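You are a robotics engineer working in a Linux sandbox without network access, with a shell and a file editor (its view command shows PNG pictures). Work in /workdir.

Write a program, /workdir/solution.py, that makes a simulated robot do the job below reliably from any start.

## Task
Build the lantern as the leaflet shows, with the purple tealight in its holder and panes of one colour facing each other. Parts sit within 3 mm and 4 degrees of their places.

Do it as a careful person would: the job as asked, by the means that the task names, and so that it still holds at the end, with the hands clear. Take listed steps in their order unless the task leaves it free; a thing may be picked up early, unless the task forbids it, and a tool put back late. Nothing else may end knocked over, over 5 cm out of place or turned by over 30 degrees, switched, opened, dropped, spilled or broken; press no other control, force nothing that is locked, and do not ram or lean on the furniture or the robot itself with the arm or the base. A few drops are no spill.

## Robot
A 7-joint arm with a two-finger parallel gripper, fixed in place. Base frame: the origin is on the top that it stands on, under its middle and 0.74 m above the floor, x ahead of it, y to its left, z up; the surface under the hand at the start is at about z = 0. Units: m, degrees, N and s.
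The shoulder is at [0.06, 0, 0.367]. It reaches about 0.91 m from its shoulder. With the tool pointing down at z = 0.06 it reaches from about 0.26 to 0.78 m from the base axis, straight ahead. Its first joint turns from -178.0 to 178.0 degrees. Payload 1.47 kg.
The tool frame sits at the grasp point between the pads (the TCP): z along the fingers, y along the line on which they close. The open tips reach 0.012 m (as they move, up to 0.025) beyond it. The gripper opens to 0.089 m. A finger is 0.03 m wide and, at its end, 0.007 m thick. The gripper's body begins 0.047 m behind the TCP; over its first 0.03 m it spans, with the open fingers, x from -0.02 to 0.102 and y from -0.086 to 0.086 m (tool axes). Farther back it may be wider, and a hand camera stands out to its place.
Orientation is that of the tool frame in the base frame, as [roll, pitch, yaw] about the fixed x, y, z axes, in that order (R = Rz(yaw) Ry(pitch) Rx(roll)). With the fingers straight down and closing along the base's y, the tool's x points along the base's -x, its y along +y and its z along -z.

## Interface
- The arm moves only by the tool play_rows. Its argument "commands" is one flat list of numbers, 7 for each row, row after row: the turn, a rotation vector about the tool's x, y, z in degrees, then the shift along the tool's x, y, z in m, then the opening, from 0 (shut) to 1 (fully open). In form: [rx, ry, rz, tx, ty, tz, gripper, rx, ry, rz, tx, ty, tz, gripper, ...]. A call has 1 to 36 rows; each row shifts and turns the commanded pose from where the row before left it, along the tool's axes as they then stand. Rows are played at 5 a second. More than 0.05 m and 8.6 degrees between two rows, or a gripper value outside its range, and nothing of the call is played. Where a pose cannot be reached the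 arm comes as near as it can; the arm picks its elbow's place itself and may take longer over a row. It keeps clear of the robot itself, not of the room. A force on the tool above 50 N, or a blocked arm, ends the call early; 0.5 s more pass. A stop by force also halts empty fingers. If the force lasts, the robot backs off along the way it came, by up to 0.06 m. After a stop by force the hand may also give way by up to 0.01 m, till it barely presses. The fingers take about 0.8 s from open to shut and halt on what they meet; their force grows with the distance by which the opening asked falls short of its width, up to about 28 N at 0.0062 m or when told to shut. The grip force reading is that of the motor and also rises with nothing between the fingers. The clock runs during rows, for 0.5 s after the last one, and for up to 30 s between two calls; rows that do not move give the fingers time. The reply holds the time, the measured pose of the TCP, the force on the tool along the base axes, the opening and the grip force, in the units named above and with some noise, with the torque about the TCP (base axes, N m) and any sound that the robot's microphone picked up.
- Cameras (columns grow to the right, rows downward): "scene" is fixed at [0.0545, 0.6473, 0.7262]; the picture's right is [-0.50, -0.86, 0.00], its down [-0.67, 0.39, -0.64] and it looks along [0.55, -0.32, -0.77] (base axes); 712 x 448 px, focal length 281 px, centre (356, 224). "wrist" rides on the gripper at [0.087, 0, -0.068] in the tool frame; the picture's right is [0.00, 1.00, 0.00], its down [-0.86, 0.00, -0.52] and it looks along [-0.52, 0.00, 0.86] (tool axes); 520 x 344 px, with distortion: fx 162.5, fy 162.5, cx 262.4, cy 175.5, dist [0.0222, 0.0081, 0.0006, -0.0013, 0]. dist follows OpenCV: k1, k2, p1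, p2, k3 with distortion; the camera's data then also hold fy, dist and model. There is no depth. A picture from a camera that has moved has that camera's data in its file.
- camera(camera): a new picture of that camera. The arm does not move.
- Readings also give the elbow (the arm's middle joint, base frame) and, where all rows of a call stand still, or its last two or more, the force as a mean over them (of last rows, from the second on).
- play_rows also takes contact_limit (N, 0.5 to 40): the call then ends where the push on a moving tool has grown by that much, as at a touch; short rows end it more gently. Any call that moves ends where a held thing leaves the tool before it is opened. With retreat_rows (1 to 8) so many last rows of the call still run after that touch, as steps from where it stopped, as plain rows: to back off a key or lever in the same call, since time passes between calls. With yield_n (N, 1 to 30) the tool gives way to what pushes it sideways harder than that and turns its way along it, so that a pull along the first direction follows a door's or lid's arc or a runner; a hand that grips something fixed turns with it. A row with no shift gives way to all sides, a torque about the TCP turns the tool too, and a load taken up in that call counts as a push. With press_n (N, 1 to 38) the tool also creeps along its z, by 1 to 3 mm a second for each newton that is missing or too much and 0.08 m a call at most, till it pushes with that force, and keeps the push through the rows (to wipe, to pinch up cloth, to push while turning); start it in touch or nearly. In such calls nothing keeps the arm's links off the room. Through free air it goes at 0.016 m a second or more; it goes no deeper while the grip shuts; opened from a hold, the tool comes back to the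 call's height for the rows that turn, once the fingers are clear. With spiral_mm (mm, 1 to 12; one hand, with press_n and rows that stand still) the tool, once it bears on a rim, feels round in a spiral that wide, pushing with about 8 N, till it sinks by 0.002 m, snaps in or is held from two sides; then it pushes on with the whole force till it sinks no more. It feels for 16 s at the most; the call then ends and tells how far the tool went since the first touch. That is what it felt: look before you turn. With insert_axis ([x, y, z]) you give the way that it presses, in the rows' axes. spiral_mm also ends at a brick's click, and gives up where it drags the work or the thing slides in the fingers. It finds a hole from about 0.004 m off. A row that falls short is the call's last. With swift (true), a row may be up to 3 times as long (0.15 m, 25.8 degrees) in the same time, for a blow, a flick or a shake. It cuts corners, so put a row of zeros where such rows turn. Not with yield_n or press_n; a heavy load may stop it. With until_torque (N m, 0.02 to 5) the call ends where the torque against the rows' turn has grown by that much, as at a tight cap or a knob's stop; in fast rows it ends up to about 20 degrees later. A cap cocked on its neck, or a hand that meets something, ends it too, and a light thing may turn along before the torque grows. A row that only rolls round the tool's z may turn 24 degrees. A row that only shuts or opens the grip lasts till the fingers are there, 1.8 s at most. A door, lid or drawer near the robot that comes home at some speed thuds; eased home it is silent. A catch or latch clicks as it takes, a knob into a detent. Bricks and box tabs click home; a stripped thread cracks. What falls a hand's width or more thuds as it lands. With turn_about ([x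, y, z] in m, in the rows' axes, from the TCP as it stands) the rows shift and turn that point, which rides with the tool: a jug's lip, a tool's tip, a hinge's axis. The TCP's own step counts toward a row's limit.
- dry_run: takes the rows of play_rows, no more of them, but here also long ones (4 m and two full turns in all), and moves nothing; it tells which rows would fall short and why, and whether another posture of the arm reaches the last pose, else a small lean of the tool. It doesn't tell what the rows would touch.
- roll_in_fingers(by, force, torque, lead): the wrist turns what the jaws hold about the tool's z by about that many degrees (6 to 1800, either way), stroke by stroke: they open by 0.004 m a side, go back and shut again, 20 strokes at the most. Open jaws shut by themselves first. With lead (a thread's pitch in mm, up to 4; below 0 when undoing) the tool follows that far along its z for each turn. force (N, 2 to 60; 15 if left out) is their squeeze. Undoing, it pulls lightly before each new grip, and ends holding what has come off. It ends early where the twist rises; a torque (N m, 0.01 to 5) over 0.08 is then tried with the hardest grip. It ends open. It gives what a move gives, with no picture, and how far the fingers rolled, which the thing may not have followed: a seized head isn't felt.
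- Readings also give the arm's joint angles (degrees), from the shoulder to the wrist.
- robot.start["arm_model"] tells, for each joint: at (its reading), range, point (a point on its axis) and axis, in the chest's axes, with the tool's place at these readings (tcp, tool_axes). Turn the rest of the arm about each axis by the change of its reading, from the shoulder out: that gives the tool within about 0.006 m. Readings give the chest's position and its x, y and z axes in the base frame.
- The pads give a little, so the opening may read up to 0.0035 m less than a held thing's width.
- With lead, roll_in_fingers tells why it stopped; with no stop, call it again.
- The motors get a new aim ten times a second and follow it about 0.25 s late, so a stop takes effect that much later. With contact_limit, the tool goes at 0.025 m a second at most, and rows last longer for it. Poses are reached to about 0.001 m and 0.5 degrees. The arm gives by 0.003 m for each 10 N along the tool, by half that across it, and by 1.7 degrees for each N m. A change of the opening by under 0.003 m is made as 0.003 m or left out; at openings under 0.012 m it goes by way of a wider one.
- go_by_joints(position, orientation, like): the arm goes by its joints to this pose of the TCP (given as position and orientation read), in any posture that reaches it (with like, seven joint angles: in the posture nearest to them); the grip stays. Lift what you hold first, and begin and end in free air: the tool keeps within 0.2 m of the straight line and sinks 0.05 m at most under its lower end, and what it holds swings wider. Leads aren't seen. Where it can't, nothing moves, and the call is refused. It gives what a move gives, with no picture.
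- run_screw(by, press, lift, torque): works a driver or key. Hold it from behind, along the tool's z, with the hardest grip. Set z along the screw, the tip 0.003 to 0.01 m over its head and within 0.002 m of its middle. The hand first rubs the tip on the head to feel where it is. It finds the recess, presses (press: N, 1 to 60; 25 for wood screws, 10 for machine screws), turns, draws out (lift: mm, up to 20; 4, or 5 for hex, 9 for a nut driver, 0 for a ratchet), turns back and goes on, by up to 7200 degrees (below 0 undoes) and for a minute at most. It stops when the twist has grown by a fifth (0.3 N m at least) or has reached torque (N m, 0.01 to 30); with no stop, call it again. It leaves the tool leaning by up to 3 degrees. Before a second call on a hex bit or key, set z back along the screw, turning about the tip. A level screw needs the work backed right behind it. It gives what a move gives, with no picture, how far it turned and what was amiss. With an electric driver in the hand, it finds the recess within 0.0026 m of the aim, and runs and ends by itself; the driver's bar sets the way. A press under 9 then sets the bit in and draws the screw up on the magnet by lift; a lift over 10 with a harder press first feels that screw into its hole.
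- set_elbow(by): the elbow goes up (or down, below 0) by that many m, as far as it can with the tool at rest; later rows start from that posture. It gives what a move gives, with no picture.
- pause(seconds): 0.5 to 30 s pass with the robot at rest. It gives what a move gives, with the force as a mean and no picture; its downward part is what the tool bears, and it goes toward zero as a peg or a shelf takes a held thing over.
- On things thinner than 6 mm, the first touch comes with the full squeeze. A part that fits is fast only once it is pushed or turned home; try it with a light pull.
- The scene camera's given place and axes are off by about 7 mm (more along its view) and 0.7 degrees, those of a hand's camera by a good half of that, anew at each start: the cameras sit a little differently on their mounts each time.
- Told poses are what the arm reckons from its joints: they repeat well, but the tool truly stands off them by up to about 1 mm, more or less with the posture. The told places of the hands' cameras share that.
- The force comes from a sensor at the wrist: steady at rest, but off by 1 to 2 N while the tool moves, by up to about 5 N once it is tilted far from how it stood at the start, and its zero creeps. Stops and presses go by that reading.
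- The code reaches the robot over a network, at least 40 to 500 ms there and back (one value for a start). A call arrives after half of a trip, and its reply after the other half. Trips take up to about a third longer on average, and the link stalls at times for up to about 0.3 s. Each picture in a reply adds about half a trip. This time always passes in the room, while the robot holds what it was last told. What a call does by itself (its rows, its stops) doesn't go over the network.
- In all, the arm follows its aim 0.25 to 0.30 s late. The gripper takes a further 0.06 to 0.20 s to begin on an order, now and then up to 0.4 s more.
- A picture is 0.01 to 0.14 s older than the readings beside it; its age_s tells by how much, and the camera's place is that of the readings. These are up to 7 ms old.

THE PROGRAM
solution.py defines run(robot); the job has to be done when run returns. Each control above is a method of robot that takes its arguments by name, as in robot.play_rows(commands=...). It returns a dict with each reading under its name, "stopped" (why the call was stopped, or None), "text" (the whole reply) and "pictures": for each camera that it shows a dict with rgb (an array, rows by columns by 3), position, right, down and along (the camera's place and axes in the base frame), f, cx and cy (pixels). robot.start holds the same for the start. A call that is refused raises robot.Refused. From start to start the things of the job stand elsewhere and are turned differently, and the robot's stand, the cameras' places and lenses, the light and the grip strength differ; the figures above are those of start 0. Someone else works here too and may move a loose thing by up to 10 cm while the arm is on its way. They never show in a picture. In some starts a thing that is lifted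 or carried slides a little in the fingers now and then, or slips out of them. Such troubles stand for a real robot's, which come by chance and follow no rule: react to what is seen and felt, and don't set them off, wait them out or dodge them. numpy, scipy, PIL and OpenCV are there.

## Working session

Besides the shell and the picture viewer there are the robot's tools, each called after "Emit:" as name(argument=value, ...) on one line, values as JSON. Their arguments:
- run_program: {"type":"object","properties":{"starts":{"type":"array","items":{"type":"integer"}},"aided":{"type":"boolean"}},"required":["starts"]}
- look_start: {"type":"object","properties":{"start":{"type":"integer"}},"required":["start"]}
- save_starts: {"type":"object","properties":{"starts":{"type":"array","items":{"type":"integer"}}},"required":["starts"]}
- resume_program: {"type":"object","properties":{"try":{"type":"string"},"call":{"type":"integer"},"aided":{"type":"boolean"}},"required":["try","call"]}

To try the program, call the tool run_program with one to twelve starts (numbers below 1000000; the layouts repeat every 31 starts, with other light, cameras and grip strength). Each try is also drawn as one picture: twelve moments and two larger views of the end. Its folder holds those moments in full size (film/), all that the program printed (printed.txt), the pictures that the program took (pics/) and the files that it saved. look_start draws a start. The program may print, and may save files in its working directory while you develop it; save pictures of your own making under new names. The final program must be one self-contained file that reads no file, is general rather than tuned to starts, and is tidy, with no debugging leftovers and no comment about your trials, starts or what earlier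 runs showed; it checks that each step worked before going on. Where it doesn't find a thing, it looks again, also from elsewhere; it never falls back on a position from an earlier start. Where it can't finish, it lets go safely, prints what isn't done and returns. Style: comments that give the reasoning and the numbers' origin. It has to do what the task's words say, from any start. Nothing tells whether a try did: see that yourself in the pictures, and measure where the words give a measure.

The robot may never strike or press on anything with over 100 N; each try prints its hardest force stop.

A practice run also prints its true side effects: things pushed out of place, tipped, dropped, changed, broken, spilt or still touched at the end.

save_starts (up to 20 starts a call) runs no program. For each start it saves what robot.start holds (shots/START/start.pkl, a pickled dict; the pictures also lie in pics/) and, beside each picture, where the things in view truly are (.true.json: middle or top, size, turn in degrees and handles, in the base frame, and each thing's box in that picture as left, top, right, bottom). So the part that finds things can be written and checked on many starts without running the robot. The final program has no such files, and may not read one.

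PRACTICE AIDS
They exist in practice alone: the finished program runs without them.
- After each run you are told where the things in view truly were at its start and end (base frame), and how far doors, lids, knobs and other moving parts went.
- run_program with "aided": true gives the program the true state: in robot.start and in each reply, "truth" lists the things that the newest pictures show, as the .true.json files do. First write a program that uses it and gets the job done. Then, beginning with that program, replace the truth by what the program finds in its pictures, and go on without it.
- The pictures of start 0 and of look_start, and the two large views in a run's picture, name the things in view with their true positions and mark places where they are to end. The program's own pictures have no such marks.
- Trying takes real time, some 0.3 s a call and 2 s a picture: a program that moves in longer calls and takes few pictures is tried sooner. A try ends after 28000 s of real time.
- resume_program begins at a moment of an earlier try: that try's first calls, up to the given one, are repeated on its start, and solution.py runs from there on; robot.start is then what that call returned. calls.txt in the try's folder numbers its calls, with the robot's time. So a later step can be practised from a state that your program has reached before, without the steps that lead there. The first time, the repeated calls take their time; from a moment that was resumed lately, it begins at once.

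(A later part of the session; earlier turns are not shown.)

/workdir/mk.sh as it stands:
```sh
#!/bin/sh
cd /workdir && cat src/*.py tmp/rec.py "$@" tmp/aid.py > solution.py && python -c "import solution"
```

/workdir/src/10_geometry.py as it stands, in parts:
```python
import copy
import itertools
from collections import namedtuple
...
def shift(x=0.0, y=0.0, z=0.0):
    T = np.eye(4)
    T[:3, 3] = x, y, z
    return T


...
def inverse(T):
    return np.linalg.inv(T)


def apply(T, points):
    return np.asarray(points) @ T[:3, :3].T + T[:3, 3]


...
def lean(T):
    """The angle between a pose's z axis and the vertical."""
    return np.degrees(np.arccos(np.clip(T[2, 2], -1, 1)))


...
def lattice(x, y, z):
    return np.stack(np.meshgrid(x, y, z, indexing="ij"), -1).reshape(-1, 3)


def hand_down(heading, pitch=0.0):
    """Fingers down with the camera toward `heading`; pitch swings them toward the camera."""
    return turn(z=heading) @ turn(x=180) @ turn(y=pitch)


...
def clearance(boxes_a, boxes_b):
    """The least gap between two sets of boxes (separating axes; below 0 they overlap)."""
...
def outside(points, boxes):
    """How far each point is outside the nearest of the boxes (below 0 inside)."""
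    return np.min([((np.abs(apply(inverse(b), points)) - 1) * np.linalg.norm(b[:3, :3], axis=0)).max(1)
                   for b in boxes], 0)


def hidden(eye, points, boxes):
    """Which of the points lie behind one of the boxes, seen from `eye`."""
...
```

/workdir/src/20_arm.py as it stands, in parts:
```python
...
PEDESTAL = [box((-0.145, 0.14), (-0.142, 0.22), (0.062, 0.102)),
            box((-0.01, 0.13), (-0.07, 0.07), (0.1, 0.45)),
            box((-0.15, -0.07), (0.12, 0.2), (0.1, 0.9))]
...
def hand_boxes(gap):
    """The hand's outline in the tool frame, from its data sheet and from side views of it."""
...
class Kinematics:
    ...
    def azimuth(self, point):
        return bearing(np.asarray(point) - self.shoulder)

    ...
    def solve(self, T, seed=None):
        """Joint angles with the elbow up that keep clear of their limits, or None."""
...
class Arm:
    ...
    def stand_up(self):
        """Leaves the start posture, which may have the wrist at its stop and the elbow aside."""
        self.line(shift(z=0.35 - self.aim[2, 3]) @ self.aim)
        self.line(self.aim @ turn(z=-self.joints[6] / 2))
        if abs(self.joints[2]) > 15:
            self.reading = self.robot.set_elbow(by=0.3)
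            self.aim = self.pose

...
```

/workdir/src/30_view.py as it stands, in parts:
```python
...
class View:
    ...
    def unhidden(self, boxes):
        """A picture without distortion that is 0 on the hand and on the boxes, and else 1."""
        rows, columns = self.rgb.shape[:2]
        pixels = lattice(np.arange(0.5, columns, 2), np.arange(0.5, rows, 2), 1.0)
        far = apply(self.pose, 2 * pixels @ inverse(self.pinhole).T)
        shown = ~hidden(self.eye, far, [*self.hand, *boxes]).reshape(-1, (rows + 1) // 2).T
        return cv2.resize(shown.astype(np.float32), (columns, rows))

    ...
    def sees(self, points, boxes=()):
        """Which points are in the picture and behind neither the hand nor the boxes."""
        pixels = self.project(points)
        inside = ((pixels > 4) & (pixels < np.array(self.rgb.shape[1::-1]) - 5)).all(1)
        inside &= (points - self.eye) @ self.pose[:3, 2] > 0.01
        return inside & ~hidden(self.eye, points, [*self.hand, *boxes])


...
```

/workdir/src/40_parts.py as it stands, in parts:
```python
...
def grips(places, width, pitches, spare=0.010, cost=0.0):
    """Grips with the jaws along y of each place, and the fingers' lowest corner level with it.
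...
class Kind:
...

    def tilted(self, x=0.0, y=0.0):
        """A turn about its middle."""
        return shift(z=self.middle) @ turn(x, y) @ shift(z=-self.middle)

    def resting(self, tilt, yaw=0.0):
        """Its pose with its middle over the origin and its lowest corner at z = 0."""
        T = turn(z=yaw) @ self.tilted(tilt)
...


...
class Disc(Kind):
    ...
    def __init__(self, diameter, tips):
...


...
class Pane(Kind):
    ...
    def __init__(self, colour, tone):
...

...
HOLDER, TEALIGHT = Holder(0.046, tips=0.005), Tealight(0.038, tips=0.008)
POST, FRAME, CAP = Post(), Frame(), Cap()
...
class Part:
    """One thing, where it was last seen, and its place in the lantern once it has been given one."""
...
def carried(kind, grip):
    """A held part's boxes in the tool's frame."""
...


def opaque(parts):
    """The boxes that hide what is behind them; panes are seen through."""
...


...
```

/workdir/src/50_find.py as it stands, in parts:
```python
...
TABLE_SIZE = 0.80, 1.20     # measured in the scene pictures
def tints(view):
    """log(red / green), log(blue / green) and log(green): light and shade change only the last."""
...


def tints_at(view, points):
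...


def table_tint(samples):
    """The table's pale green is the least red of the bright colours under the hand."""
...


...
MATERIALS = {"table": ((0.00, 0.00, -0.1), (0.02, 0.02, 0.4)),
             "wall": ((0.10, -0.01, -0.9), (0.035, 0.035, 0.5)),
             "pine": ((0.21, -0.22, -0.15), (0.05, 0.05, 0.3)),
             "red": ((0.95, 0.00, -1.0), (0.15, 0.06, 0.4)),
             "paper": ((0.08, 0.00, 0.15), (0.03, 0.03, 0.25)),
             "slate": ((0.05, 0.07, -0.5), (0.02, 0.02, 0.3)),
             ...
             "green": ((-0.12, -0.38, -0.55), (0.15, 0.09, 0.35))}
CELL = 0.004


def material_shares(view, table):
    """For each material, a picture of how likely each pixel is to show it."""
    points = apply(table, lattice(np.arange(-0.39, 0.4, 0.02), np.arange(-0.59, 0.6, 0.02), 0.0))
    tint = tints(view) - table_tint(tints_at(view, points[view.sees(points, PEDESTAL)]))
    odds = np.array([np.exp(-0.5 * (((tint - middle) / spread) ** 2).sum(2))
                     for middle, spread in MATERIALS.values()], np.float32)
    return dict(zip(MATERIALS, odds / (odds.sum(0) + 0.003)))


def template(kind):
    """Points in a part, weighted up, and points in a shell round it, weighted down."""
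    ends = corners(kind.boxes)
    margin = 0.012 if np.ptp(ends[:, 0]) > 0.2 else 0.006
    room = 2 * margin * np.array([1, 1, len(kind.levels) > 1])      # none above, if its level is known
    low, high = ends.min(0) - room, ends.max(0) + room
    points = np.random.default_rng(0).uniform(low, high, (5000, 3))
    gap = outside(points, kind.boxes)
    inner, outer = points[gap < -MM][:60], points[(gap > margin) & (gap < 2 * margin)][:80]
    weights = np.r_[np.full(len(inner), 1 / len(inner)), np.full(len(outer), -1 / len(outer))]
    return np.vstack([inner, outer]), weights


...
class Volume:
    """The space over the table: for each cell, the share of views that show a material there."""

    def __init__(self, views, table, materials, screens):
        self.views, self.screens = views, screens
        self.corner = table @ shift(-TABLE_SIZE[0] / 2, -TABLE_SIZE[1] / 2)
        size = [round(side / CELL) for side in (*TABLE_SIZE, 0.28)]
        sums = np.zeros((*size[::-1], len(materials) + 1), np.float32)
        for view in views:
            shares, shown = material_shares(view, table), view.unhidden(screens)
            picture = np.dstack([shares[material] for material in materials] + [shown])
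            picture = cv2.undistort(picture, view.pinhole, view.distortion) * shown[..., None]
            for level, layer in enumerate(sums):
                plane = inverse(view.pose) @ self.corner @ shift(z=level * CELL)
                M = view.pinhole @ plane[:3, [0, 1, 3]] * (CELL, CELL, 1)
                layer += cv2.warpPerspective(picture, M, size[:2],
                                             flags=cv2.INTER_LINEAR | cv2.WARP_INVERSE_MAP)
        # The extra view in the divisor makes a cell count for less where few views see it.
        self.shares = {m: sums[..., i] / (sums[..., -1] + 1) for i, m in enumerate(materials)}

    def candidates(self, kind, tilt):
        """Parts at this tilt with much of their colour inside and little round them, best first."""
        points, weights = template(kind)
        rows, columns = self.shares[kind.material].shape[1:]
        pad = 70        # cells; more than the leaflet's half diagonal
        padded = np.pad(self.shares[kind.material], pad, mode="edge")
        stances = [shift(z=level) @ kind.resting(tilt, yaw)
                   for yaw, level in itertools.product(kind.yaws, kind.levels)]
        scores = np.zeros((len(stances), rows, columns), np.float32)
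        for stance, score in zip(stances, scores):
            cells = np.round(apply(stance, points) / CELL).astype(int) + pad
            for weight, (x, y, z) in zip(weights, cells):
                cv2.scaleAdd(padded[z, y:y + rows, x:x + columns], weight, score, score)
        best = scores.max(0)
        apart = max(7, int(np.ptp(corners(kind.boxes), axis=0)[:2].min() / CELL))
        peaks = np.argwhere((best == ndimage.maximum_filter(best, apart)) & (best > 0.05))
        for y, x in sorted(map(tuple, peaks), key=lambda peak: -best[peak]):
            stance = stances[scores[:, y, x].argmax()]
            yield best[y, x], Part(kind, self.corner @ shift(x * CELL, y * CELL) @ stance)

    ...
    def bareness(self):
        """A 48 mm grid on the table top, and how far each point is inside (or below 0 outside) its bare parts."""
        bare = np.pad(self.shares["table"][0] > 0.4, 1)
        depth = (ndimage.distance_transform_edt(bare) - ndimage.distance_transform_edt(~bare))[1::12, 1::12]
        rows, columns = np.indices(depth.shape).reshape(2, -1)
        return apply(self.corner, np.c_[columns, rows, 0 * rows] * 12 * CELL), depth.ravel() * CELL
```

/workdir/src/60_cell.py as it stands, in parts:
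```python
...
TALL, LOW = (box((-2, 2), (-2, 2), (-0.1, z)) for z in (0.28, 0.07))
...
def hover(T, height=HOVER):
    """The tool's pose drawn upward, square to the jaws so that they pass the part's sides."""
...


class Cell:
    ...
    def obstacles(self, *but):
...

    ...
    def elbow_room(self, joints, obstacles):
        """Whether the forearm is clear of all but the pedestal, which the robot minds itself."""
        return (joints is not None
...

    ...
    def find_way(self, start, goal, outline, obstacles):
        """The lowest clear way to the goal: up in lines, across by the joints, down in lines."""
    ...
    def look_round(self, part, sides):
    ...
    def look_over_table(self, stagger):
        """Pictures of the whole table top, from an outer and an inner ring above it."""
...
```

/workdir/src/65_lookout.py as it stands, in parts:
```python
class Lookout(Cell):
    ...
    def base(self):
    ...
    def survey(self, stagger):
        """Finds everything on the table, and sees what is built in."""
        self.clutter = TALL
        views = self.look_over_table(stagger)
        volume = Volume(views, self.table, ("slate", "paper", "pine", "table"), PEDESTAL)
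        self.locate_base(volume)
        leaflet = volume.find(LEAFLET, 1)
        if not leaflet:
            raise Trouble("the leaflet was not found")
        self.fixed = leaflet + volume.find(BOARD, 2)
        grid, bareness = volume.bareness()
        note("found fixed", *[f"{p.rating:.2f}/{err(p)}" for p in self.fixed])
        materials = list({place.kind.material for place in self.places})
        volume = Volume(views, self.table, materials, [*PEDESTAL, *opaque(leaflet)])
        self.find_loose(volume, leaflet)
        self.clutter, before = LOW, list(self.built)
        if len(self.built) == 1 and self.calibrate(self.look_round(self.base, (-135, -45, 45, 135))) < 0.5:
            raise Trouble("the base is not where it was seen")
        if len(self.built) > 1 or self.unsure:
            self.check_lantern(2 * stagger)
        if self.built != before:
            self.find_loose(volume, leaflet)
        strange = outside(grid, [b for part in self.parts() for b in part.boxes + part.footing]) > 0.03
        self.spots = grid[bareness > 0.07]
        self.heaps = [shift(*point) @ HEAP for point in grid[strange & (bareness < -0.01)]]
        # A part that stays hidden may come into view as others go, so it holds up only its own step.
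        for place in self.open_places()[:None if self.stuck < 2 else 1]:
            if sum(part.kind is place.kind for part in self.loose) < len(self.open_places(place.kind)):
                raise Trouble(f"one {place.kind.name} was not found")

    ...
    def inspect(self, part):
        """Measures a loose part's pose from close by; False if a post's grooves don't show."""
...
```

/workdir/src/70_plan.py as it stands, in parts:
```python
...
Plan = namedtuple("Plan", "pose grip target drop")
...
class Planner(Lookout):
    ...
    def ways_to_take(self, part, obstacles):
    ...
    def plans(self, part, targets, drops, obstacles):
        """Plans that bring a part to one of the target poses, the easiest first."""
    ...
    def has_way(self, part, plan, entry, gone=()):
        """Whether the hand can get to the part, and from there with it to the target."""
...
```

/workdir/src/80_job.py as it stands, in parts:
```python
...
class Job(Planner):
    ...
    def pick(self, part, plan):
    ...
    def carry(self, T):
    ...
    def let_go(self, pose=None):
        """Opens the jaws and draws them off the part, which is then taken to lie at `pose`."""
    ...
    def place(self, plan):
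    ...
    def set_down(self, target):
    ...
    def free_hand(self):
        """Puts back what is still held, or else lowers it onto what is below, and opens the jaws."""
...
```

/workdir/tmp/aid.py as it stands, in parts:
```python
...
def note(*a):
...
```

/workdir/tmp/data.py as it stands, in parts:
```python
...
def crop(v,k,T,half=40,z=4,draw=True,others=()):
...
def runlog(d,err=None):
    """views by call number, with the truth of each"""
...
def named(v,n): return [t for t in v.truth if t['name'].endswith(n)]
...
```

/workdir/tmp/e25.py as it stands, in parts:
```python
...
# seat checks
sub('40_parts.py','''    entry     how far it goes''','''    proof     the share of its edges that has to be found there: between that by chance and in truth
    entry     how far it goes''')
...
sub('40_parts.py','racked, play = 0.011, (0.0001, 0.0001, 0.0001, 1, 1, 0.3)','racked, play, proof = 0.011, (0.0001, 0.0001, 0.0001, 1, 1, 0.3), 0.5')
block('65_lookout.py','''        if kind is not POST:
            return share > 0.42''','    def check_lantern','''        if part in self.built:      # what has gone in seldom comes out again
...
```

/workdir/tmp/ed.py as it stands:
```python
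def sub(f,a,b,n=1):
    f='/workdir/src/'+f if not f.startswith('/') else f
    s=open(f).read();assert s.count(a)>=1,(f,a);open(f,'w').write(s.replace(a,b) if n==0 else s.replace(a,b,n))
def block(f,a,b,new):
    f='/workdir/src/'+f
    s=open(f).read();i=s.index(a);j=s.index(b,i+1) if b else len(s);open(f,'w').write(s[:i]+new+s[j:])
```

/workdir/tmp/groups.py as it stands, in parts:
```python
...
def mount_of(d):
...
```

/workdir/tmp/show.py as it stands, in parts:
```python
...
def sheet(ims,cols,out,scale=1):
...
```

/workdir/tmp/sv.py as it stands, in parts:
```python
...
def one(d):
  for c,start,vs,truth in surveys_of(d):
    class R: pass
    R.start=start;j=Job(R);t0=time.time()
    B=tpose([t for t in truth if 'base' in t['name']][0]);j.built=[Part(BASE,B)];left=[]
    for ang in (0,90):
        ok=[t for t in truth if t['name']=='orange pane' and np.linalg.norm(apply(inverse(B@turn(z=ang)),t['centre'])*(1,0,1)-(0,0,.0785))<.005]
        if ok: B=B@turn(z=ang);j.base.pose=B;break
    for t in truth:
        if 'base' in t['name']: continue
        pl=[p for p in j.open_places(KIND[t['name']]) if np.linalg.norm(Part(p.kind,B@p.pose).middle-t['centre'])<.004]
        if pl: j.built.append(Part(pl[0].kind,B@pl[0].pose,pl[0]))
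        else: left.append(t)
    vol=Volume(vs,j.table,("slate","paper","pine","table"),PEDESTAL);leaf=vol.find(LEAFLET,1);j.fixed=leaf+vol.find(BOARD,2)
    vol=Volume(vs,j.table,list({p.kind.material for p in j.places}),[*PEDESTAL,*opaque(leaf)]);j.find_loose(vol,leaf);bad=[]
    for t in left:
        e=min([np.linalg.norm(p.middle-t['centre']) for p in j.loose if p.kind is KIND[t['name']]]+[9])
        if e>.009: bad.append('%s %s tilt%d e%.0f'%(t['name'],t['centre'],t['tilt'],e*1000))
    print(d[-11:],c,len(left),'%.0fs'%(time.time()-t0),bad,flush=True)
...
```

View /workdir/tmp/o.png

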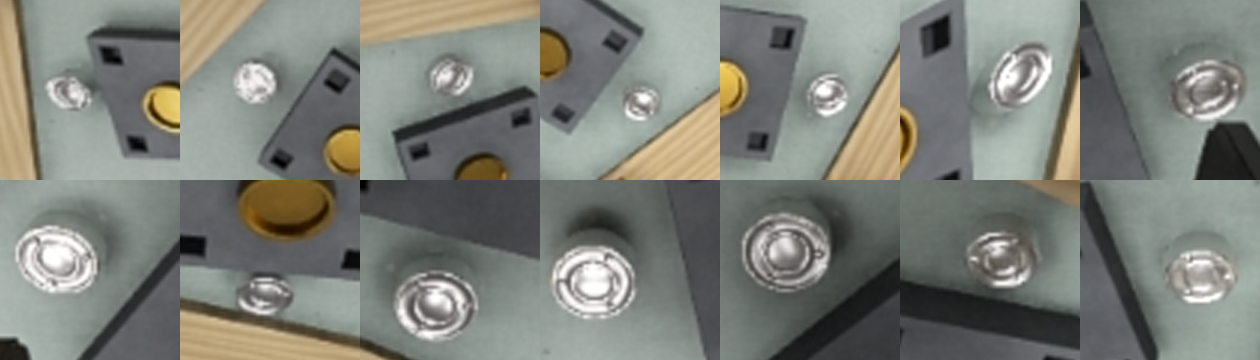

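```bash
cd /workdir/tmp && cp -r ../src ../old/src_025 && python - <<'E'
from ed import *
sub('30_view.py','''        shown = ~hidden(self.eye, far, [*self.hand, *boxes]).reshape(-1, (rows + 1) // 2).T
        return cv2.resize(shown.astype(np.float32), (columns, rows))''','''        shown = ~np.any([hidden(self.eye, far, [b]) for b in (*self.hand, *boxes)], 0)
        return cv2.resize(shown.reshape(-1, (rows + 1) // 2).T.astype(np.float32), (columns, rows))''')
block('50_find.py','def material_shares','def template','''def material_share(tint, material):
    """A picture of how likely each pixel is to show a material."""
    odds = {name: np.exp(-0.5 * (((tint - np.float32(middle)) / np.float32(spread)) ** 2).sum(2))
            for name, (middle, spread) in MATERIALS.items()}
    return sum(odds[name] for name in MIRRORS.get(material, [material])) / (sum(odds.values()) + 0.003)


''')
sub('50_find.py','CELL = 0.004\n','MIRRORS = {"tin": ("paper", "wall", "slate")}       # bare metal shows every shade of grey\nCELL = 0.004\n')
block('50_find.py','    def __init__(self, views, table, materials','        best = scores.max(0)','''    def __init__(self, views, table, screens):
        self.views, self.screens = views, screens
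        self.corner = table @ shift(-TABLE_SIZE[0] / 2, -TABLE_SIZE[1] / 2)
        self.shown = [view.unhidden(screens) for view in views]
        top = apply(table, lattice(np.arange(-0.39, 0.4, 0.02), np.arange(-0.59, 0.6, 0.02), 0.0))
        self.tints = [tints(view) - table_tint(tints_at(view, top[view.sees(top, PEDESTAL)]))
                      for view in views]
        self.count = self.spread(self.shown) + 1    # the extra view makes cells that few views see count less

    def spread(self, pictures):
        """The sum of one picture for each view, each cast along its rays through the cells."""
        size = [round(side / CELL) for side in (*TABLE_SIZE, 0.28)]
        sums = np.zeros(size[::-1], np.float32)
        for view, picture in zip(self.views, pictures):
            for level, layer in enumerate(sums):
                plane = inverse(view.pose) @ self.corner @ shift(z=level * CELL)
                M = view.pinhole @ plane[:3, [0, 1, 3]] * (CELL, CELL, 1)
                layer += cv2.warpPerspective(picture, M, size[:2], flags=cv2.INTER_LINEAR | cv2.WARP_INVERSE_MAP)
        return sums

    def shares(self, material):
        pictures = [cv2.undistort(material_share(tint, material), view.pinhole, view.distortion) * shown
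                    for view, tint, shown in zip(self.views, self.tints, self.shown)]
        return self.spread(pictures) / self.count

    def candidates(self, kind, tilt):
        """Parts at this tilt with much of their colour inside and little round them, best first."""
        points, weights = template(kind)
        shares = self.shares(kind.colour(tilt))
        levels, rows, columns = shares.shape
        stances = [shift(z=level) @ kind.resting(tilt, yaw)
                   for yaw, level in itertools.product(kind.yaws, kind.levels)]
        cells = np.round([apply(stance, points) / CELL for stance in stances]).astype(int)
        cells[..., 2] = cells[..., 2].clip(0, levels - 1)
        pad = np.abs(cells[..., :2]).max()
        padded = np.pad(shares, ((0, 0), (pad, pad), (pad, pad)), mode="edge")
        scores = np.zeros((len(stances), rows, columns), np.float32)
        for score, stamp in zip(scores, cells + (pad, pad, 0)):
            for weight, (x, y, z) in zip(weights, stamp):
                cv2.scaleAdd(padded[z, y:y + rows, x:x + columns], weight, score, score)
''')
sub('50_find.py','self.shares["table"][0]','self.shares("table")[0]')
sub('40_parts.py','''    def tilted(self''','''    def colour(self, tilt):
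        return self.material

    def tilted(self''')
sub('65_lookout.py','Volume(views, self.table, ("slate", "paper", "pine", "table"), PEDESTAL)','Volume(views, self.table, PEDESTAL)')
sub('65_lookout.py','''        materials = list({place.kind.material for place in self.places})
        volume = Volume(views, self.table, materials, [*PEDESTAL, *opaque(leaflet)])''','''        volume = Volume(views, self.table, [*PEDESTAL, *opaque(leaflet)])''')
sub('/workdir/tmp/sv.py','("slate","paper","pine","table"),','')
sub('/workdir/tmp/sv.py','list({p.kind.material for p in j.places}),','')
E
cat > flip.py <<'E'
# dev only: turns round parts over on purpose, to practise getting them back
def flip_over(self, kind, hand=95):
    part = [p for p in self.loose if p.kind is kind][0]
    self.inspect(part)
    keep = kind.grips
    kind.grips = [g for g in keep if abs(180 - lean(g.pose) - 30) < 1 and g.pose[2, 0] < 0] or keep
    ways = self.ways_to_take(part, self.obstacles(part)); kind.grips = keep
    if not ways: note('cannot flip', kind.name); return None
    _, pose, grip = ways[0]
    spots = self.spots[outside(self.spots, [b for o in self.loose for b in o.boxes]) > 0.1]
    loaded = np.array([*hand_boxes(grip.width), *carried(kind, grip)])
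    for spot in spots[np.argsort(np.linalg.norm(spots - part.middle, axis=1))][:25]:
        for d in (0, 45, -45, 90, -90):
            T = shift(*spot[:2], 0.08) @ hand_down(self.kinematics.azimuth(spot) + d, hand)
            if clearance(T @ loaded, [*self.obstacles(part), *self.heaps]) > .008 and self.elbow_room(self.kinematics.solve(T), self.obstacles(part)) and self.find_way(hover(pose @ grip.pose, .035), T, loaded, self.obstacles(part)):
                self.pick(part, Plan(pose, grip, pose, 0)); self.carry(T)
                self.let_go(shift(*(T @ inverse(grip.pose))[:2, 3])); note('FLIPPED', kind.name, part.middle * 1000)
                return part
    note('no spot', kind.name)
E
cat > flipprobe.py <<'E'
def run(robot):
    j = Job(robot); j.arm.stand_up(); j.survey(0)
    for kind in CAP, HOLDER, TEALIGHT:
        p = flip_over(j, kind)
        if p: j.look_round(p, (-120, 0, 120)); note('looked', kind.name)
    j.clutter = TALL; j.look_over_table(0)
    import pickle
    P=lambda ps:[(p.kind.name,p.pose,None) for p in ps]
    pickle.dump(dict(start=robot.start,reading=j.arm.reading,aim=j.arm.aim,table=j.table,mount=j.mount_error,racks=j.racks,spots=j.spots,heaps=j.heaps,fixed=P(j.fixed),loose=P(j.loose),built=P(j.built)),open('state.pkl','wb'))
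E
export OMP_NUM_THREADS=1; /usr/bin/time -v python sv.py 020_start10 019_start12 2>&1 | grep -v '^\s' ; python -c "
from sv import *
import resource
one('/workdir/runs/019_start2');print(resource.getrusage(0).ru_maxrss/1e3)
print([ (round(180-lean(g.pose)),round(g.pose[2,0],2)) for g in CAP.grips[:10]])"; cd ..; ./mk.sh tmp/flip.py tmp/flipprobe.py
```

```text
bash: line 159: /usr/bin/time: No such file or directory
/019_start2 19 12 54s []
256.848
[(0, np.float64(0.0)), (10, np.float64(0.17)), (10, np.float64(-0.17)), (20, np.float64(0.34)), (20, np.float64(-0.34)), (30, np.float64(0.5)), (30, np.float64(-0.5)), (40, np.float64(0.64)), (50, np.float64(0.77)), (60, np.float64(0.87))]
```

```bash
cd /workdir/tmp && python - <<'E'
from ed import *
sub('50_find.py','    def shares(self','    @functools.lru_cache(maxsize=1)\n    def shares(self')
sub('10_geometry.py','import itertools','import functools\nimport itertools')
E
cd ..; ./mk.sh tmp/flip.py tmp/flipprobe.py
```

```text
(no output)
```

Emit:
run_program(starts=[41,70,64], aided=true)

```text
start 41: the program ran to its end; ended at 185 s after 86 calls; force stops 0; side effects: none; picture: runs/026_start41/film.png
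truly, at the start (base frame, m): lantern base middle [0.501, 0.051, 0.013], turned -122.0 degrees; corner post middle [0.784, 0.236, 0.076], turned 45.0 degrees; orange pane middle [0.385, -0.1, 0.062], turned -48.0 degrees; corner post middle [0.745, 0.198, 0.076], turned 135.0 degrees; green pane middle [0.305, -0.172, 0.062], turned -48.0 degrees; corner post middle [0.707, 0.16, 0.076], turned 45.0 degrees; orange pane middle [0.345, -0.136, 0.062], turned -48.0 degrees; corner post middle [0.669, 0.121, 0.076], turned 135.0 degrees; green pane middle [0.265, -0.209, 0.062], turned -48.0 degrees; candle holder middle [0.486, 0.244, 0.012], turned -141.0 degrees; purple tealight middle [0.579, 0.162, 0.015], turned 153.0 degrees; top frame middle [0.24, -0.064, 0.022], turned -138.0 degrees; chimney cap middle [0.691, 0.317, 0.032], turned 174.0 degrees; pane board middle [0.275, -0.102, 0.014], turned -138.0 degrees; lantern leaflet middle [0.628, -0.146, 0.133], turned -132.0 degrees; red t-shirt middle [0.15, -0.302, 0.027], its own corners (two of the hem, then the upper outer ends) [[0.078, -0.338, 0.005], [0.132, -0.174, 0.006], [0.214, -0.275, 0.005], [0.145, -0.326, 0.005]], the middle of its top edge [0.217, -0.274, 0.006], 19% lying open
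truly, at the end (base frame, m): lantern base middle [0.501, 0.051, 0.013], turned -122.0 degrees; corner post middle [0.783, 0.236, 0.076], turned 45.0 degrees; orange pane middle [0.385, -0.1, 0.062], turned -48.0 degrees; corner post middle [0.745, 0.198, 0.076], turned 135.0 degrees; green pane middle [0.305, -0.172, 0.062], turned -48.0 degrees; orange pane middle [0.345, -0.136, 0.062], turned -48.0 degrees; green pane middle [0.265, -0.209, 0.062], turned -48.0 degrees; candle holder middle [0.428, 0.295, 0.007], turned -156.0 degrees; purple tealight middle [0.579, 0.162, 0.015], turned 153.0 degrees; top frame middle [0.24, -0.064, 0.022], turned -138.0 degrees; chimney cap middle [0.699, 0.403, 0.023], turned -82.0 degrees; post board middle [0.661, 0.244, 0.013], turned -135.0 degrees; lantern leaflet middle [0.628, -0.146, 0.133], turned -132.0 degrees; pane board middle [0.275, -0.102, 0.014], turned -138.0 degrees
86 Traceback (most recent call last):
  File "solution.py", line 2059, in run
    try: _run(REC)
         ~~~~^^^^^
  File "solution.py", line 2027, in run
    p = flip_over(j, kind)
  File "solution.py", line 2020, in flip_over
    self.pick(part, Plan(pose, grip, pose, 0)); self.carry(T)
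    ~~~~~~~~~^^^^^^^^^^^^^^^^^^^^^^^^^^^^^^^^^
  File "solution.py", line 1708, in pick
    self.expect(part)
    ~~~~~~~~~~~^^^^^^
  File "solution.py", line 1537, in expect
    raise Trouble(f"the {kind.name} has been moved")
<run_path>.Trouble: the holder has been moved

start 70: the program ran to its end; ended at 281 s after 166 calls; force stops 0; side effects: none; picture: runs/026_start70/film.png
truly, at the start (base frame, m): lantern base middle [0.3, 0.276, 0.013], turned 47.0 degrees; corner post middle [0.387, 0.621, 0.076], turned 90.0 degrees; orange pane middle [0.357, 0.104, 0.062], turned -1.0 degrees; corner post middle [0.387, 0.567, 0.076], turned -180.0 degrees; green pane middle [0.356, -0.004, 0.062], turned -1.0 degrees; corner post middle [0.387, 0.513, 0.076], turned 90.0 degrees; orange pane middle [0.356, 0.05, 0.062], turned -1.0 degrees; corner post middle [0.387, 0.459, 0.076], turned -180.0 degrees; green pane middle [0.355, -0.058, 0.062], turned -1.0 degrees; candle holder middle [0.217, 0.476, 0.016], turned 90.0 degrees; purple tealight middle [0.304, 0.502, 0.017], turned -64.0 degrees; top frame middle [0.232, 0.023, 0.022], turned -91.0 degrees; chimney cap middle [0.268, 0.627, 0.032], turned 166.0 degrees; lantern leaflet middle [0.553, 0.297, 0.133], turned -89.0 degrees; pane board middle [0.284, 0.023, 0.014], turned -91.0 degrees
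truly, at the end (base frame, m): lantern base middle [0.3, 0.276, 0.013], turned 47.0 degrees; corner post middle [0.387, 0.621, 0.076], turned 90.0 degrees; orange pane middle [0.357, 0.104, 0.062], turned -1.0 degrees; corner post middle [0.387, 0.567, 0.076], turned -180.0 degrees; green pane middle [0.356, -0.004, 0.062], turned -1.0 degrees; corner post middle [0.387, 0.513, 0.076], turned 90.0 degrees; orange pane middle [0.356, 0.05, 0.062], turned -1.0 degrees; corner post middle [0.387, 0.459, 0.076], turned -180.0 degrees; green pane middle [0.355, -0.058, 0.062], turned -1.0 degrees; candle holder middle [0.195, 0.326, 0.007], turned -49.0 degrees; purple tealight middle [0.307, 0.511, 0.017], turned -53.0 degrees; top frame middle [0.232, 0.023, 0.022], turned -91.0 degrees; chimney cap middle [0.174, 0.707, 0.023], turned 42.0 degrees; post board middle [0.295, 0.54, 0.013], turned -90.0 degrees; lantern leaflet middle [0.553, 0.297, 0.133], turned -89.0 degrees
166 
  File "solution.py", line 2059, in run
    try: _run(REC)
         ~~~~^^^^^
  File "solution.py", line 2027, in run
    p = flip_over(j, kind)
  File "solution.py", line 2020, in flip_over
    self.pick(part, Plan(pose, grip, pose, 0)); self.carry(T)
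                                                ~~~~~~~~~~^^^
  File "solution.py", line 1753, in carry
    if not self.travel(T, contact_limit=BUMP):
           ~~~~~~~~~~~^^^^^^^^^^^^^^^^^^^^^^^
  File "solution.py", line 1195, in travel
    self.move(*up)
    ~~~~~~~~~^^^^^
  File "solution.py", line 1204, in move
    self.check(self.arm.line(T, **guard))
    ~~~~~~~~~~^^^^^^^^^^^^^^^^^^^^^^^^^^^
  File "solution.py", line 1208, in check
    raise Trouble(f"the arm stopped on its way ({stopped})")
<run_path>.Trouble: the arm stopped on its way (stopped in row 4: the held thing left the tool; the commanded pose is now the measured one)

start 64: the program ran to its end; ended at 212 s after 123 calls; force stops 0; side effects: ln cap on the floor; picture: runs/026_start64/film.png
truly, at the start (base frame, m): lantern base middle [0.275, -0.26, 0.013], turned -114.0 degrees; corner post middle [0.621, -0.387, 0.076], turned 0.0 degrees; orange pane middle [0.104, -0.381, 0.062], turned -95.0 degrees; corner post middle [0.567, -0.387, 0.076], turned 90.0 degrees; green pane middle [-0.004, -0.372, 0.062], turned -95.0 degrees; corner post middle [0.513, -0.387, 0.076], turned 0.0 degrees; orange pane middle [0.05, -0.376, 0.062], turned -95.0 degrees; corner post middle [0.459, -0.387, 0.076], turned 90.0 degrees; green pane middle [-0.057, -0.367, 0.062], turned -95.0 degrees; candle holder middle [0.517, -0.221, 0.016], turned 156.0 degrees; purple tealight middle [0.52, -0.434, 0.014], turned -179.0 degrees; top frame middle [0.033, -0.25, 0.022], turned 175.0 degrees; chimney cap middle [0.664, -0.273, 0.028], turned 72.0 degrees; post board middle [0.54, -0.295, 0.013], turned -180.0 degrees
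truly, at the end (base frame, m): lantern base middle [0.275, -0.26, 0.013], turned -114.0 degrees; corner post middle [0.621, -0.387, 0.076], turned 0.0 degrees; orange pane middle [0.104, -0.381, 0.062], turned -95.0 degrees; corner post middle [0.567, -0.387, 0.076], turned 90.0 degrees; green pane middle [-0.004, -0.372, 0.062], turned -95.0 degrees; corner post middle [0.513, -0.387, 0.076], turned 0.0 degrees; orange pane middle [0.05, -0.376, 0.062], turned -95.0 degrees; corner post middle [0.459, -0.387, 0.076], turned 90.0 degrees; green pane middle [-0.057, -0.367, 0.062], turned -95.0 degrees; candle holder middle [0.517, -0.221, 0.016], turned 156.0 degrees; purple tealight middle [0.52, -0.434, 0.014], turned -179.0 degrees; top frame middle [0.033, -0.25, 0.022], turned 175.0 degrees; pane board middle [0.028, -0.302, 0.014], turned 175.0 degrees; red t-shirt middle [-0.207, -0.32, 0.027], its own corners (two of the hem, then the upper outer ends) [[-0.284, -0.294, 0.005], [-0.13, -0.217, 0.006], [-0.143, -0.345, 0.005], [-0.228, -0.333, 0.005]], the middle of its top edge [-0.14, -0.347, 0.006], 19% lying open; plastic tray middle [-0.22, -0.3, 0.018], turned -180.0 degrees
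```

```bash
cd /workdir/tmp && grep -h 'FLIP\|looked\|spot\|cannot' ../runs/026*/notes.txt; cat > t2.py <<'E'
from groups import *
ims=[]
for s in (41,70,64):
    d='/workdir/runs/026_start%d'%s;V,e,L=runlog(d,mount_of(d))
    for l in open(d+'/notes.txt'):
        if 'looked' in l:
            n=int(l.split()[0]);nm=l.split()[2]
            for k in [k for k in V if k<=n][-3:]:
                for t in named(V[k],nm):
                    print(s,k,t['centre'],t['tilt'],t['yaw']);ims.append(crop(V[k],TEALIGHT,shift(*t['centre']),45,3,False))
sheet(ims,5,'/workdir/tmp/o.png')
E
python t2.py
```

```text
64 FLIPPED cap [623.8 449.4 22.5]
75 looked cap
78 FLIPPED cap [823.0 -242.9 22.5]
87 looked cap
96 no spot holder
104 cannot flip tealight
74 FLIPPED cap [122.6 657.6 22.5]
89 looked cap
126 FLIPPED holder [161.2 331.2 7.0]
139 looked holder
41 71 [0.699, 0.403, 0.023] 2 -82.0
41 73 [0.699, 0.403, 0.023] 2 -82.0
41 75 [0.699, 0.403, 0.023] 2 -82.0
70 85 [0.174, 0.707, 0.023] 0 42.0
70 87 [0.174, 0.707, 0.023] 0 42.0
70 89 [0.174, 0.707, 0.023] 0 42.0
70 135 [0.195, 0.326, 0.007] 0 -49.0
70 137 [0.195, 0.326, 0.007] 0 -49.0
70 139 [0.195, 0.326, 0.007] 0 -49.0
64 61 [0.664, -0.273, 0.028] 15 72.0
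64 84 [1.082, -0.648, -0.72] 130 -156.0
64 87 [1.082, -0.648, -0.72] 130 -156.0
```

View /workdir/tmp/o.png

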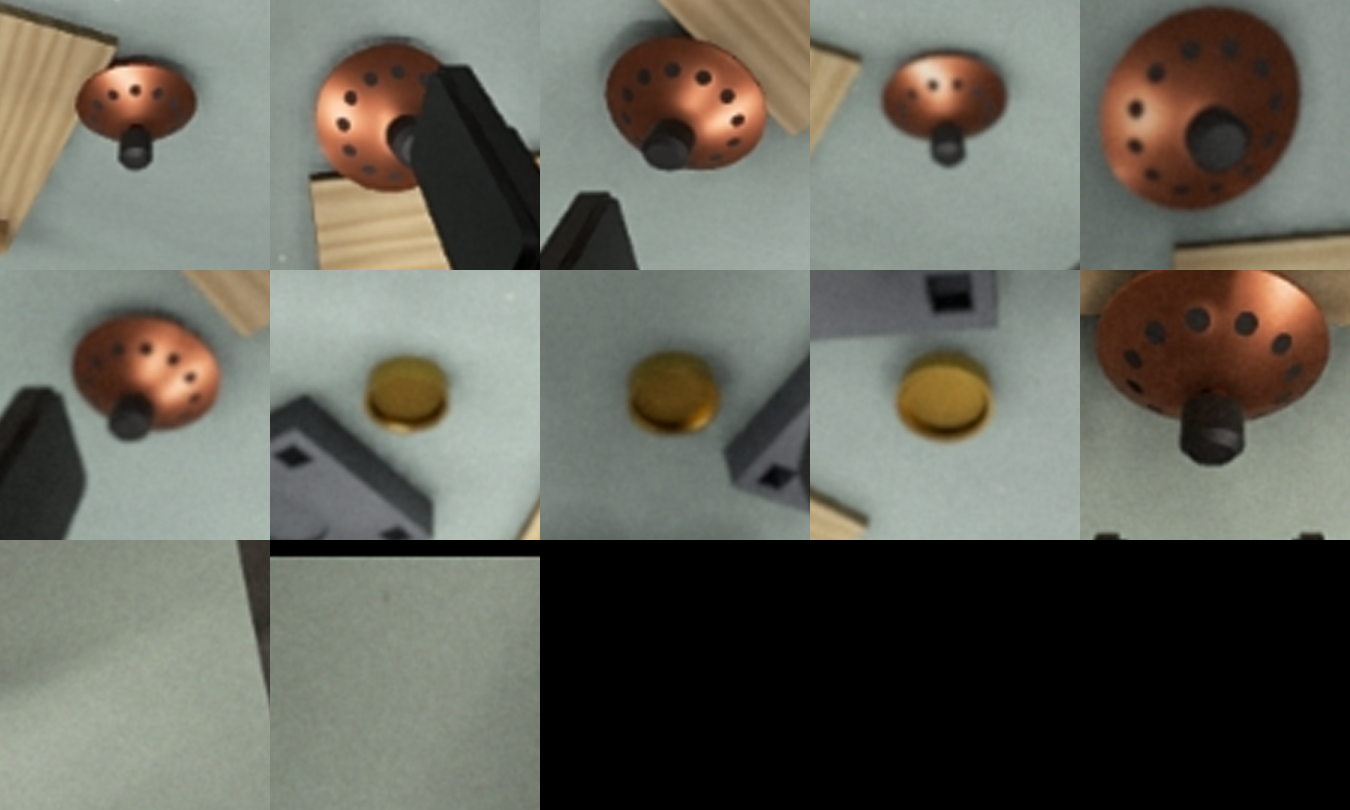

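```bash
cd /workdir/tmp && cat > flip.py <<'E'
# dev only: turns round parts over on purpose, to practise getting them back
def tilt_to(self, part, tilt):
    kind, obstacles = part.kind, self.obstacles(part)
    spots = self.spots[outside(self.spots, [b for o in self.loose if o is not part for b in o.boxes]) > 0.09]
    reach = np.linalg.norm((spots - self.kinematics.shoulder)[:, :2], axis=1)
    for spot in spots[np.argsort(4 * abs(reach - 0.5) + np.linalg.norm(spots - part.middle, axis=1))][:24:2]:
        for plan in self.plans(part, [shift(*spot) @ kind.resting(tilt, yaw) for yaw in range(0, 360, 45)], (0.0,), obstacles)[:6]:
            if self.has_way(part, plan, 0) and (tilt == 180 or self.plans(Part(kind, plan.target), [shift(*spot) @ kind.resting(180)], (0.0,), obstacles)):
                self.pick(part, plan); self.set_down(plan.target); note('FLIPPED', kind.name, tilt)
                self.look_round(part, (-120, 0, 120)); note('looked', kind.name)
                return True
    note('no spot', kind.name, tilt)
def flip_over(self, kind):
    part = [p for p in self.loose if p.kind is kind][0]
    self.inspect(part)
    if kind is not CAP:
        if tilt_to(self, part, 90):
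            try: self.inspect(part)
            except Trouble as t: note(t)
            tilt_to(self, part, 180)
        return
    keep = kind.grips
    kind.grips = [g for g in keep if abs(180 - lean(g.pose) - 30) < 1 and g.pose[2, 0] < 0] or keep
    ways = self.ways_to_take(part, self.obstacles(part)); kind.grips = keep
    if not ways: note('cannot flip', kind.name); return None
    _, pose, grip = ways[0]
    loaded = np.array([*hand_boxes(grip.width), *carried(kind, grip)])
    for z, d in itertools.product((.062, .066, .07), (0, 30, -30, 60, -60, 90, -90, 120, -120)):
        T = shift(*self.base.middle[:2], z) @ hand_down(self.kinematics.azimuth(self.base.middle) + d, 93)
        if clearance(T @ loaded, self.obstacles(part)) > .001 and self.elbow_room(self.kinematics.solve(T), self.obstacles(part)) and self.find_way(hover(pose @ grip.pose, .035), T, loaded, self.obstacles(part)):
            self.pick(part, Plan(pose, grip, pose, 0)); self.carry(T)
            self.arm.grip(0.089); self.let_go(T @ inverse(grip.pose)); note('FLIPPED', kind.name, part.middle * 1000)
            self.look_round(part, (-120, 0, 120)); note('looked', kind.name)
            return
    note('no spot', kind.name)
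E
cat > flipprobe.py <<'E'
def run(robot):
    j = Job(robot); j.arm.stand_up(); j.survey(0)
    for kind in HOLDER, TEALIGHT, CAP:
        for n in range(2):
            try: flip_over(j, kind); break
            except Trouble as t: note('SETBACK', t); j.free_hand(); j.survey(0)
    j.clutter = TALL; j.look_over_table(0)
    import pickle
    P=lambda ps:[(p.kind.name,p.pose,None) for p in ps]
    pickle.dump(dict(start=robot.start,reading=j.arm.reading,aim=j.arm.aim,table=j.table,mount=j.mount_error,racks=j.racks,spots=j.spots,heaps=j.heaps,fixed=P(j.fixed),loose=P(j.loose),built=P(j.built)),open('state.pkl','wb'))
E
cd ..; ./mk.sh tmp/flip.py tmp/flipprobe.py
```

```text
(no output)
```

Emit:
run_program(starts=[72,77,37], aided=true)

```text
start 72: the program ran to its end; ended at 557 s after 275 calls; force stops 0; side effects: none; picture: runs/027_start72/film.png
truly, at the start (base frame, m): lantern base middle [0.501, 0.051, 0.013], turned -122.0 degrees; corner post middle [0.784, 0.236, 0.076], turned 45.0 degrees; orange pane middle [0.385, -0.1, 0.062], turned -48.0 degrees; corner post middle [0.745, 0.198, 0.076], turned 135.0 degrees; green pane middle [0.305, -0.172, 0.062], turned -48.0 degrees; corner post middle [0.707, 0.16, 0.076], turned 45.0 degrees; orange pane middle [0.345, -0.136, 0.062], turned -48.0 degrees; corner post middle [0.669, 0.121, 0.076], turned 135.0 degrees; green pane middle [0.265, -0.209, 0.062], turned -48.0 degrees; candle holder middle [0.486, 0.244, 0.012], turned -141.0 degrees; purple tealight middle [0.579, 0.162, 0.015], turned 153.0 degrees; top frame middle [0.24, -0.064, 0.022], turned -138.0 degrees; chimney cap middle [0.691, 0.317, 0.032], turned 174.0 degrees; lantern leaflet middle [0.628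, -0.146, 0.133], turned -132.0 degrees; pane board middle [0.275, -0.102, 0.014], turned -138.0 degrees
truly, at the end (base frame, m): lantern base middle [0.501, 0.051, 0.013], turned -122.0 degrees; corner post middle [0.784, 0.236, 0.076], turned 45.0 degrees; orange pane middle [0.385, -0.1, 0.062], turned -48.0 degrees; corner post middle [0.745, 0.198, 0.076], turned 135.0 degrees; green pane middle [0.305, -0.172, 0.062], turned -48.0 degrees; corner post middle [0.707, 0.16, 0.076], turned 45.0 degrees; orange pane middle [0.345, -0.136, 0.062], turned -48.0 degrees; corner post middle [0.669, 0.121, 0.076], turned 135.0 degrees; green pane middle [0.265, -0.209, 0.062], turned -48.0 degrees; candle holder middle [0.407, 0.334, 0.023], turned -46.0 degrees; purple tealight middle [0.344, 0.194, 0.019], turned -180.0 degrees; top frame middle [0.24, -0.064, 0.022], turned -138.0 degrees; chimney cap middle [0.691, 0.317, 0.032], turned 174.0 degrees; pane board middle [0.275, -0.102, 0.014], turned -138.0 degrees; lantern leaflet middle [0.628, -0.146, 0.133], turned -132.0 degrees; post board middle [0.661, 0.244, 0.013], turned -135.0 degrees
275 File "solution.py", line 2013, in tilt_to
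    self.pick(part, plan); self.set_down(plan.target); note('FLIPPED', kind.name, tilt)
    ~~~~~~~~~^^^^^^^^^^^^
  File "solution.py", line 1708, in pick
    self.expect(part)
    ~~~~~~~~~~~^^^^^^
  File "solution.py", line 1537, in expect
    raise Trouble(f"the {kind.name} has been moved")
<run_path>.Trouble: the tealight has been moved

During handling of the above exception, another exception occurred:

Traceback (most recent call last):
  File "solution.py", line 2076, in run
    try: _run(REC)
         ~~~~^^^^^
  File "solution.py", line 2045, in run
    except Trouble as t: note('SETBACK', t); j.free_hand(); j.survey(0)
                                                            ~~~~~~~~^^^
  File "solution.py", line 1324, in survey
    raise Trouble(f"one {place.kind.name} was not found")
<run_path>.Trouble: one tealight was not found

start 77: the program ran to its end; ended at 764 s after 380 calls; force stops 0; side effects: none; picture: runs/027_start77/film.png
truly, at the start (base frame, m): lantern base middle [0.326, 0.289, 0.013], turned -153.0 degrees; corner post middle [0.395, 0.618, 0.076], turned 82.0 degrees; orange pane middle [0.367, 0.106, 0.062], turned -1.0 degrees; corner post middle [0.387, 0.564, 0.076], turned 172.0 degrees; green pane middle [0.366, -0.002, 0.062], turned -1.0 degrees; corner post middle [0.38, 0.511, 0.076], turned 82.0 degrees; orange pane middle [0.366, 0.052, 0.062], turned -1.0 degrees; corner post middle [0.373, 0.457, 0.076], turned 172.0 degrees; green pane middle [0.365, -0.056, 0.062], turned -1.0 degrees; candle holder middle [0.342, 0.591, 0.016], turned 159.0 degrees; purple tealight middle [0.25, 0.556, 0.017], turned -58.0 degrees; top frame middle [0.242, 0.025, 0.022], turned -91.0 degrees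; chimney cap middle [0.227, 0.658, 0.032], turned -124.0 degrees; lantern leaflet middle [0.574, 0.254, 0.133], turned -92.0 degrees; pane board middle [0.294, 0.024, 0.014], turned -91.0 degrees; red t-shirt middle [0.32, -0.207, 0.027], its own corners (two of the hem, then the upper outer ends) [[0.294, -0.284, 0.005], [0.217, -0.129, 0.006], [0.345, -0.143, 0.005], [0.333, -0.228, 0.005]], the middle of its top edge [0.347, -0.14, 0.006], 19% lying open
truly, at the end (base frame, m): lantern base middle [0.326, 0.289, 0.013], turned -153.0 degrees; corner post middle [0.395, 0.618, 0.076], turned 82.0 degrees; orange pane middle [0.367, 0.106, 0.062], turned -1.0 degrees; corner post middle [0.387, 0.564, 0.076], turned 172.0 degrees; green pane middle [0.366, -0.002, 0.062], turned -1.0 degrees; corner post middle [0.38, 0.511, 0.076], turned 82.0 degrees; orange pane middle [0.366, 0.052, 0.062], turned -1.0 degrees; corner post middle [0.373, 0.457, 0.076], turned 172.0 degrees; green pane middle [0.365, -0.056, 0.062], turned -1.0 degrees; purple tealight middle [0.087, 0.375, 0.019], turned -90.0 degrees; top frame middle [0.242, 0.025, 0.022], turned -91.0 degrees; chimney cap middle [0.348, 0.275, 0.046], turned 17.0 degrees; red t-shirt middle [0.32, -0.207, 0.027], its own corners (two of the hem, then the upper outer ends) [[0.294, -0.284, 0.005], [0.217, -0.129, 0.006], [0.345, -0.143, 0.005], [0.333, -0.228, 0.005]], the middle of its top edge [0.347, -0.14, 0.006], 19% lying open; pane board middle [0.294, 0.024, 0.014], turned -91.0 degrees; plastic tray middle [0.3, -0.22, 0.018], turned -90.0 degrees

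start 37: the program ran to its end; ended at 599 s after 280 calls; force stops 0; side effects: none; picture: runs/027_start37/film.png
truly, at the start (base frame, m): lantern base middle [0.35, 0.051, 0.013], turned 1.0 degrees; corner post middle [0.677, 0.201, 0.076], turned 45.0 degrees; orange pane middle [0.3, -0.168, 0.062], turned -44.0 degrees; corner post middle [0.639, 0.162, 0.076], turned 135.0 degrees; green pane middle [0.225, -0.245, 0.062], turned -44.0 degrees; corner post middle [0.601, 0.124, 0.076], turned 45.0 degrees; orange pane middle [0.262, -0.206, 0.062], turned -44.0 degrees; corner post middle [0.563, 0.086, 0.076], turned 135.0 degrees; green pane middle [0.187, -0.284, 0.062], turned -44.0 degrees; candle holder middle [0.667, 0.27, 0.013], turned 42.0 degrees; purple tealight middle [0.537, 0.172, 0.017], turned -176.0 degrees; top frame middle [0.154, -0.14, 0.022], turned -134.0 degrees; chimney cap middle [0.535, 0.288, 0.032], turned -40.0 degrees; post board middle [0.555, 0.208, 0.013], turned -135.0 degrees; lantern leaflet middle [0.553, -0.164, 0.133], turned -135.0 degrees
truly, at the end (base frame, m): lantern base middle [0.35, 0.051, 0.013], turned 1.0 degrees; corner post middle [0.677, 0.201, 0.076], turned 45.0 degrees; orange pane middle [0.3, -0.168, 0.062], turned -44.0 degrees; corner post middle [0.639, 0.162, 0.076], turned 135.0 degrees; green pane middle [0.225, -0.245, 0.062], turned -44.0 degrees; corner post middle [0.601, 0.124, 0.076], turned 45.0 degrees; orange pane middle [0.262, -0.206, 0.062], turned -44.0 degrees; corner post middle [0.563, 0.086, 0.076], turned 135.0 degrees; green pane middle [0.187, -0.284, 0.062], turned -44.0 degrees; candle holder middle [0.402, 0.342, 0.023], turned 180.0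 degrees; purple tealight middle [0.394, 0.478, 0.018], turned -135.0 degrees; top frame middle [0.154, -0.14, 0.022], turned -134.0 degrees; chimney cap middle [0.535, 0.288, 0.032], turned -40.0 degrees; pane board middle [0.191, -0.177, 0.014], turned -134.0 degrees; lantern leaflet middle [0.553, -0.164, 0.133], turned -135.0 degrees; post board middle [0.555, 0.208, 0.013], turned -135.0 degrees
280 File "solution.py", line 2013, in tilt_to
    self.pick(part, plan); self.set_down(plan.target); note('FLIPPED', kind.name, tilt)
    ~~~~~~~~~^^^^^^^^^^^^
  File "solution.py", line 1708, in pick
    self.expect(part)
    ~~~~~~~~~~~^^^^^^
  File "solution.py", line 1537, in expect
    raise Trouble(f"the {kind.name} has been moved")
<run_path>.Trouble: the tealight has been moved

During handling of the above exception, another exception occurred:

Traceback (most recent call last):
  File "solution.py", line 2076, in run
    try: _run(REC)
         ~~~~^^^^^
  File "solution.py", line 2045, in run
    except Trouble as t: note('SETBACK', t); j.free_hand(); j.survey(0)
                                                            ~~~~~~~~^^^
  File "solution.py", line 1324, in survey
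    raise Trouble(f"one {place.kind.name} was not found")
<run_path>.Trouble: one tealight was not found
```

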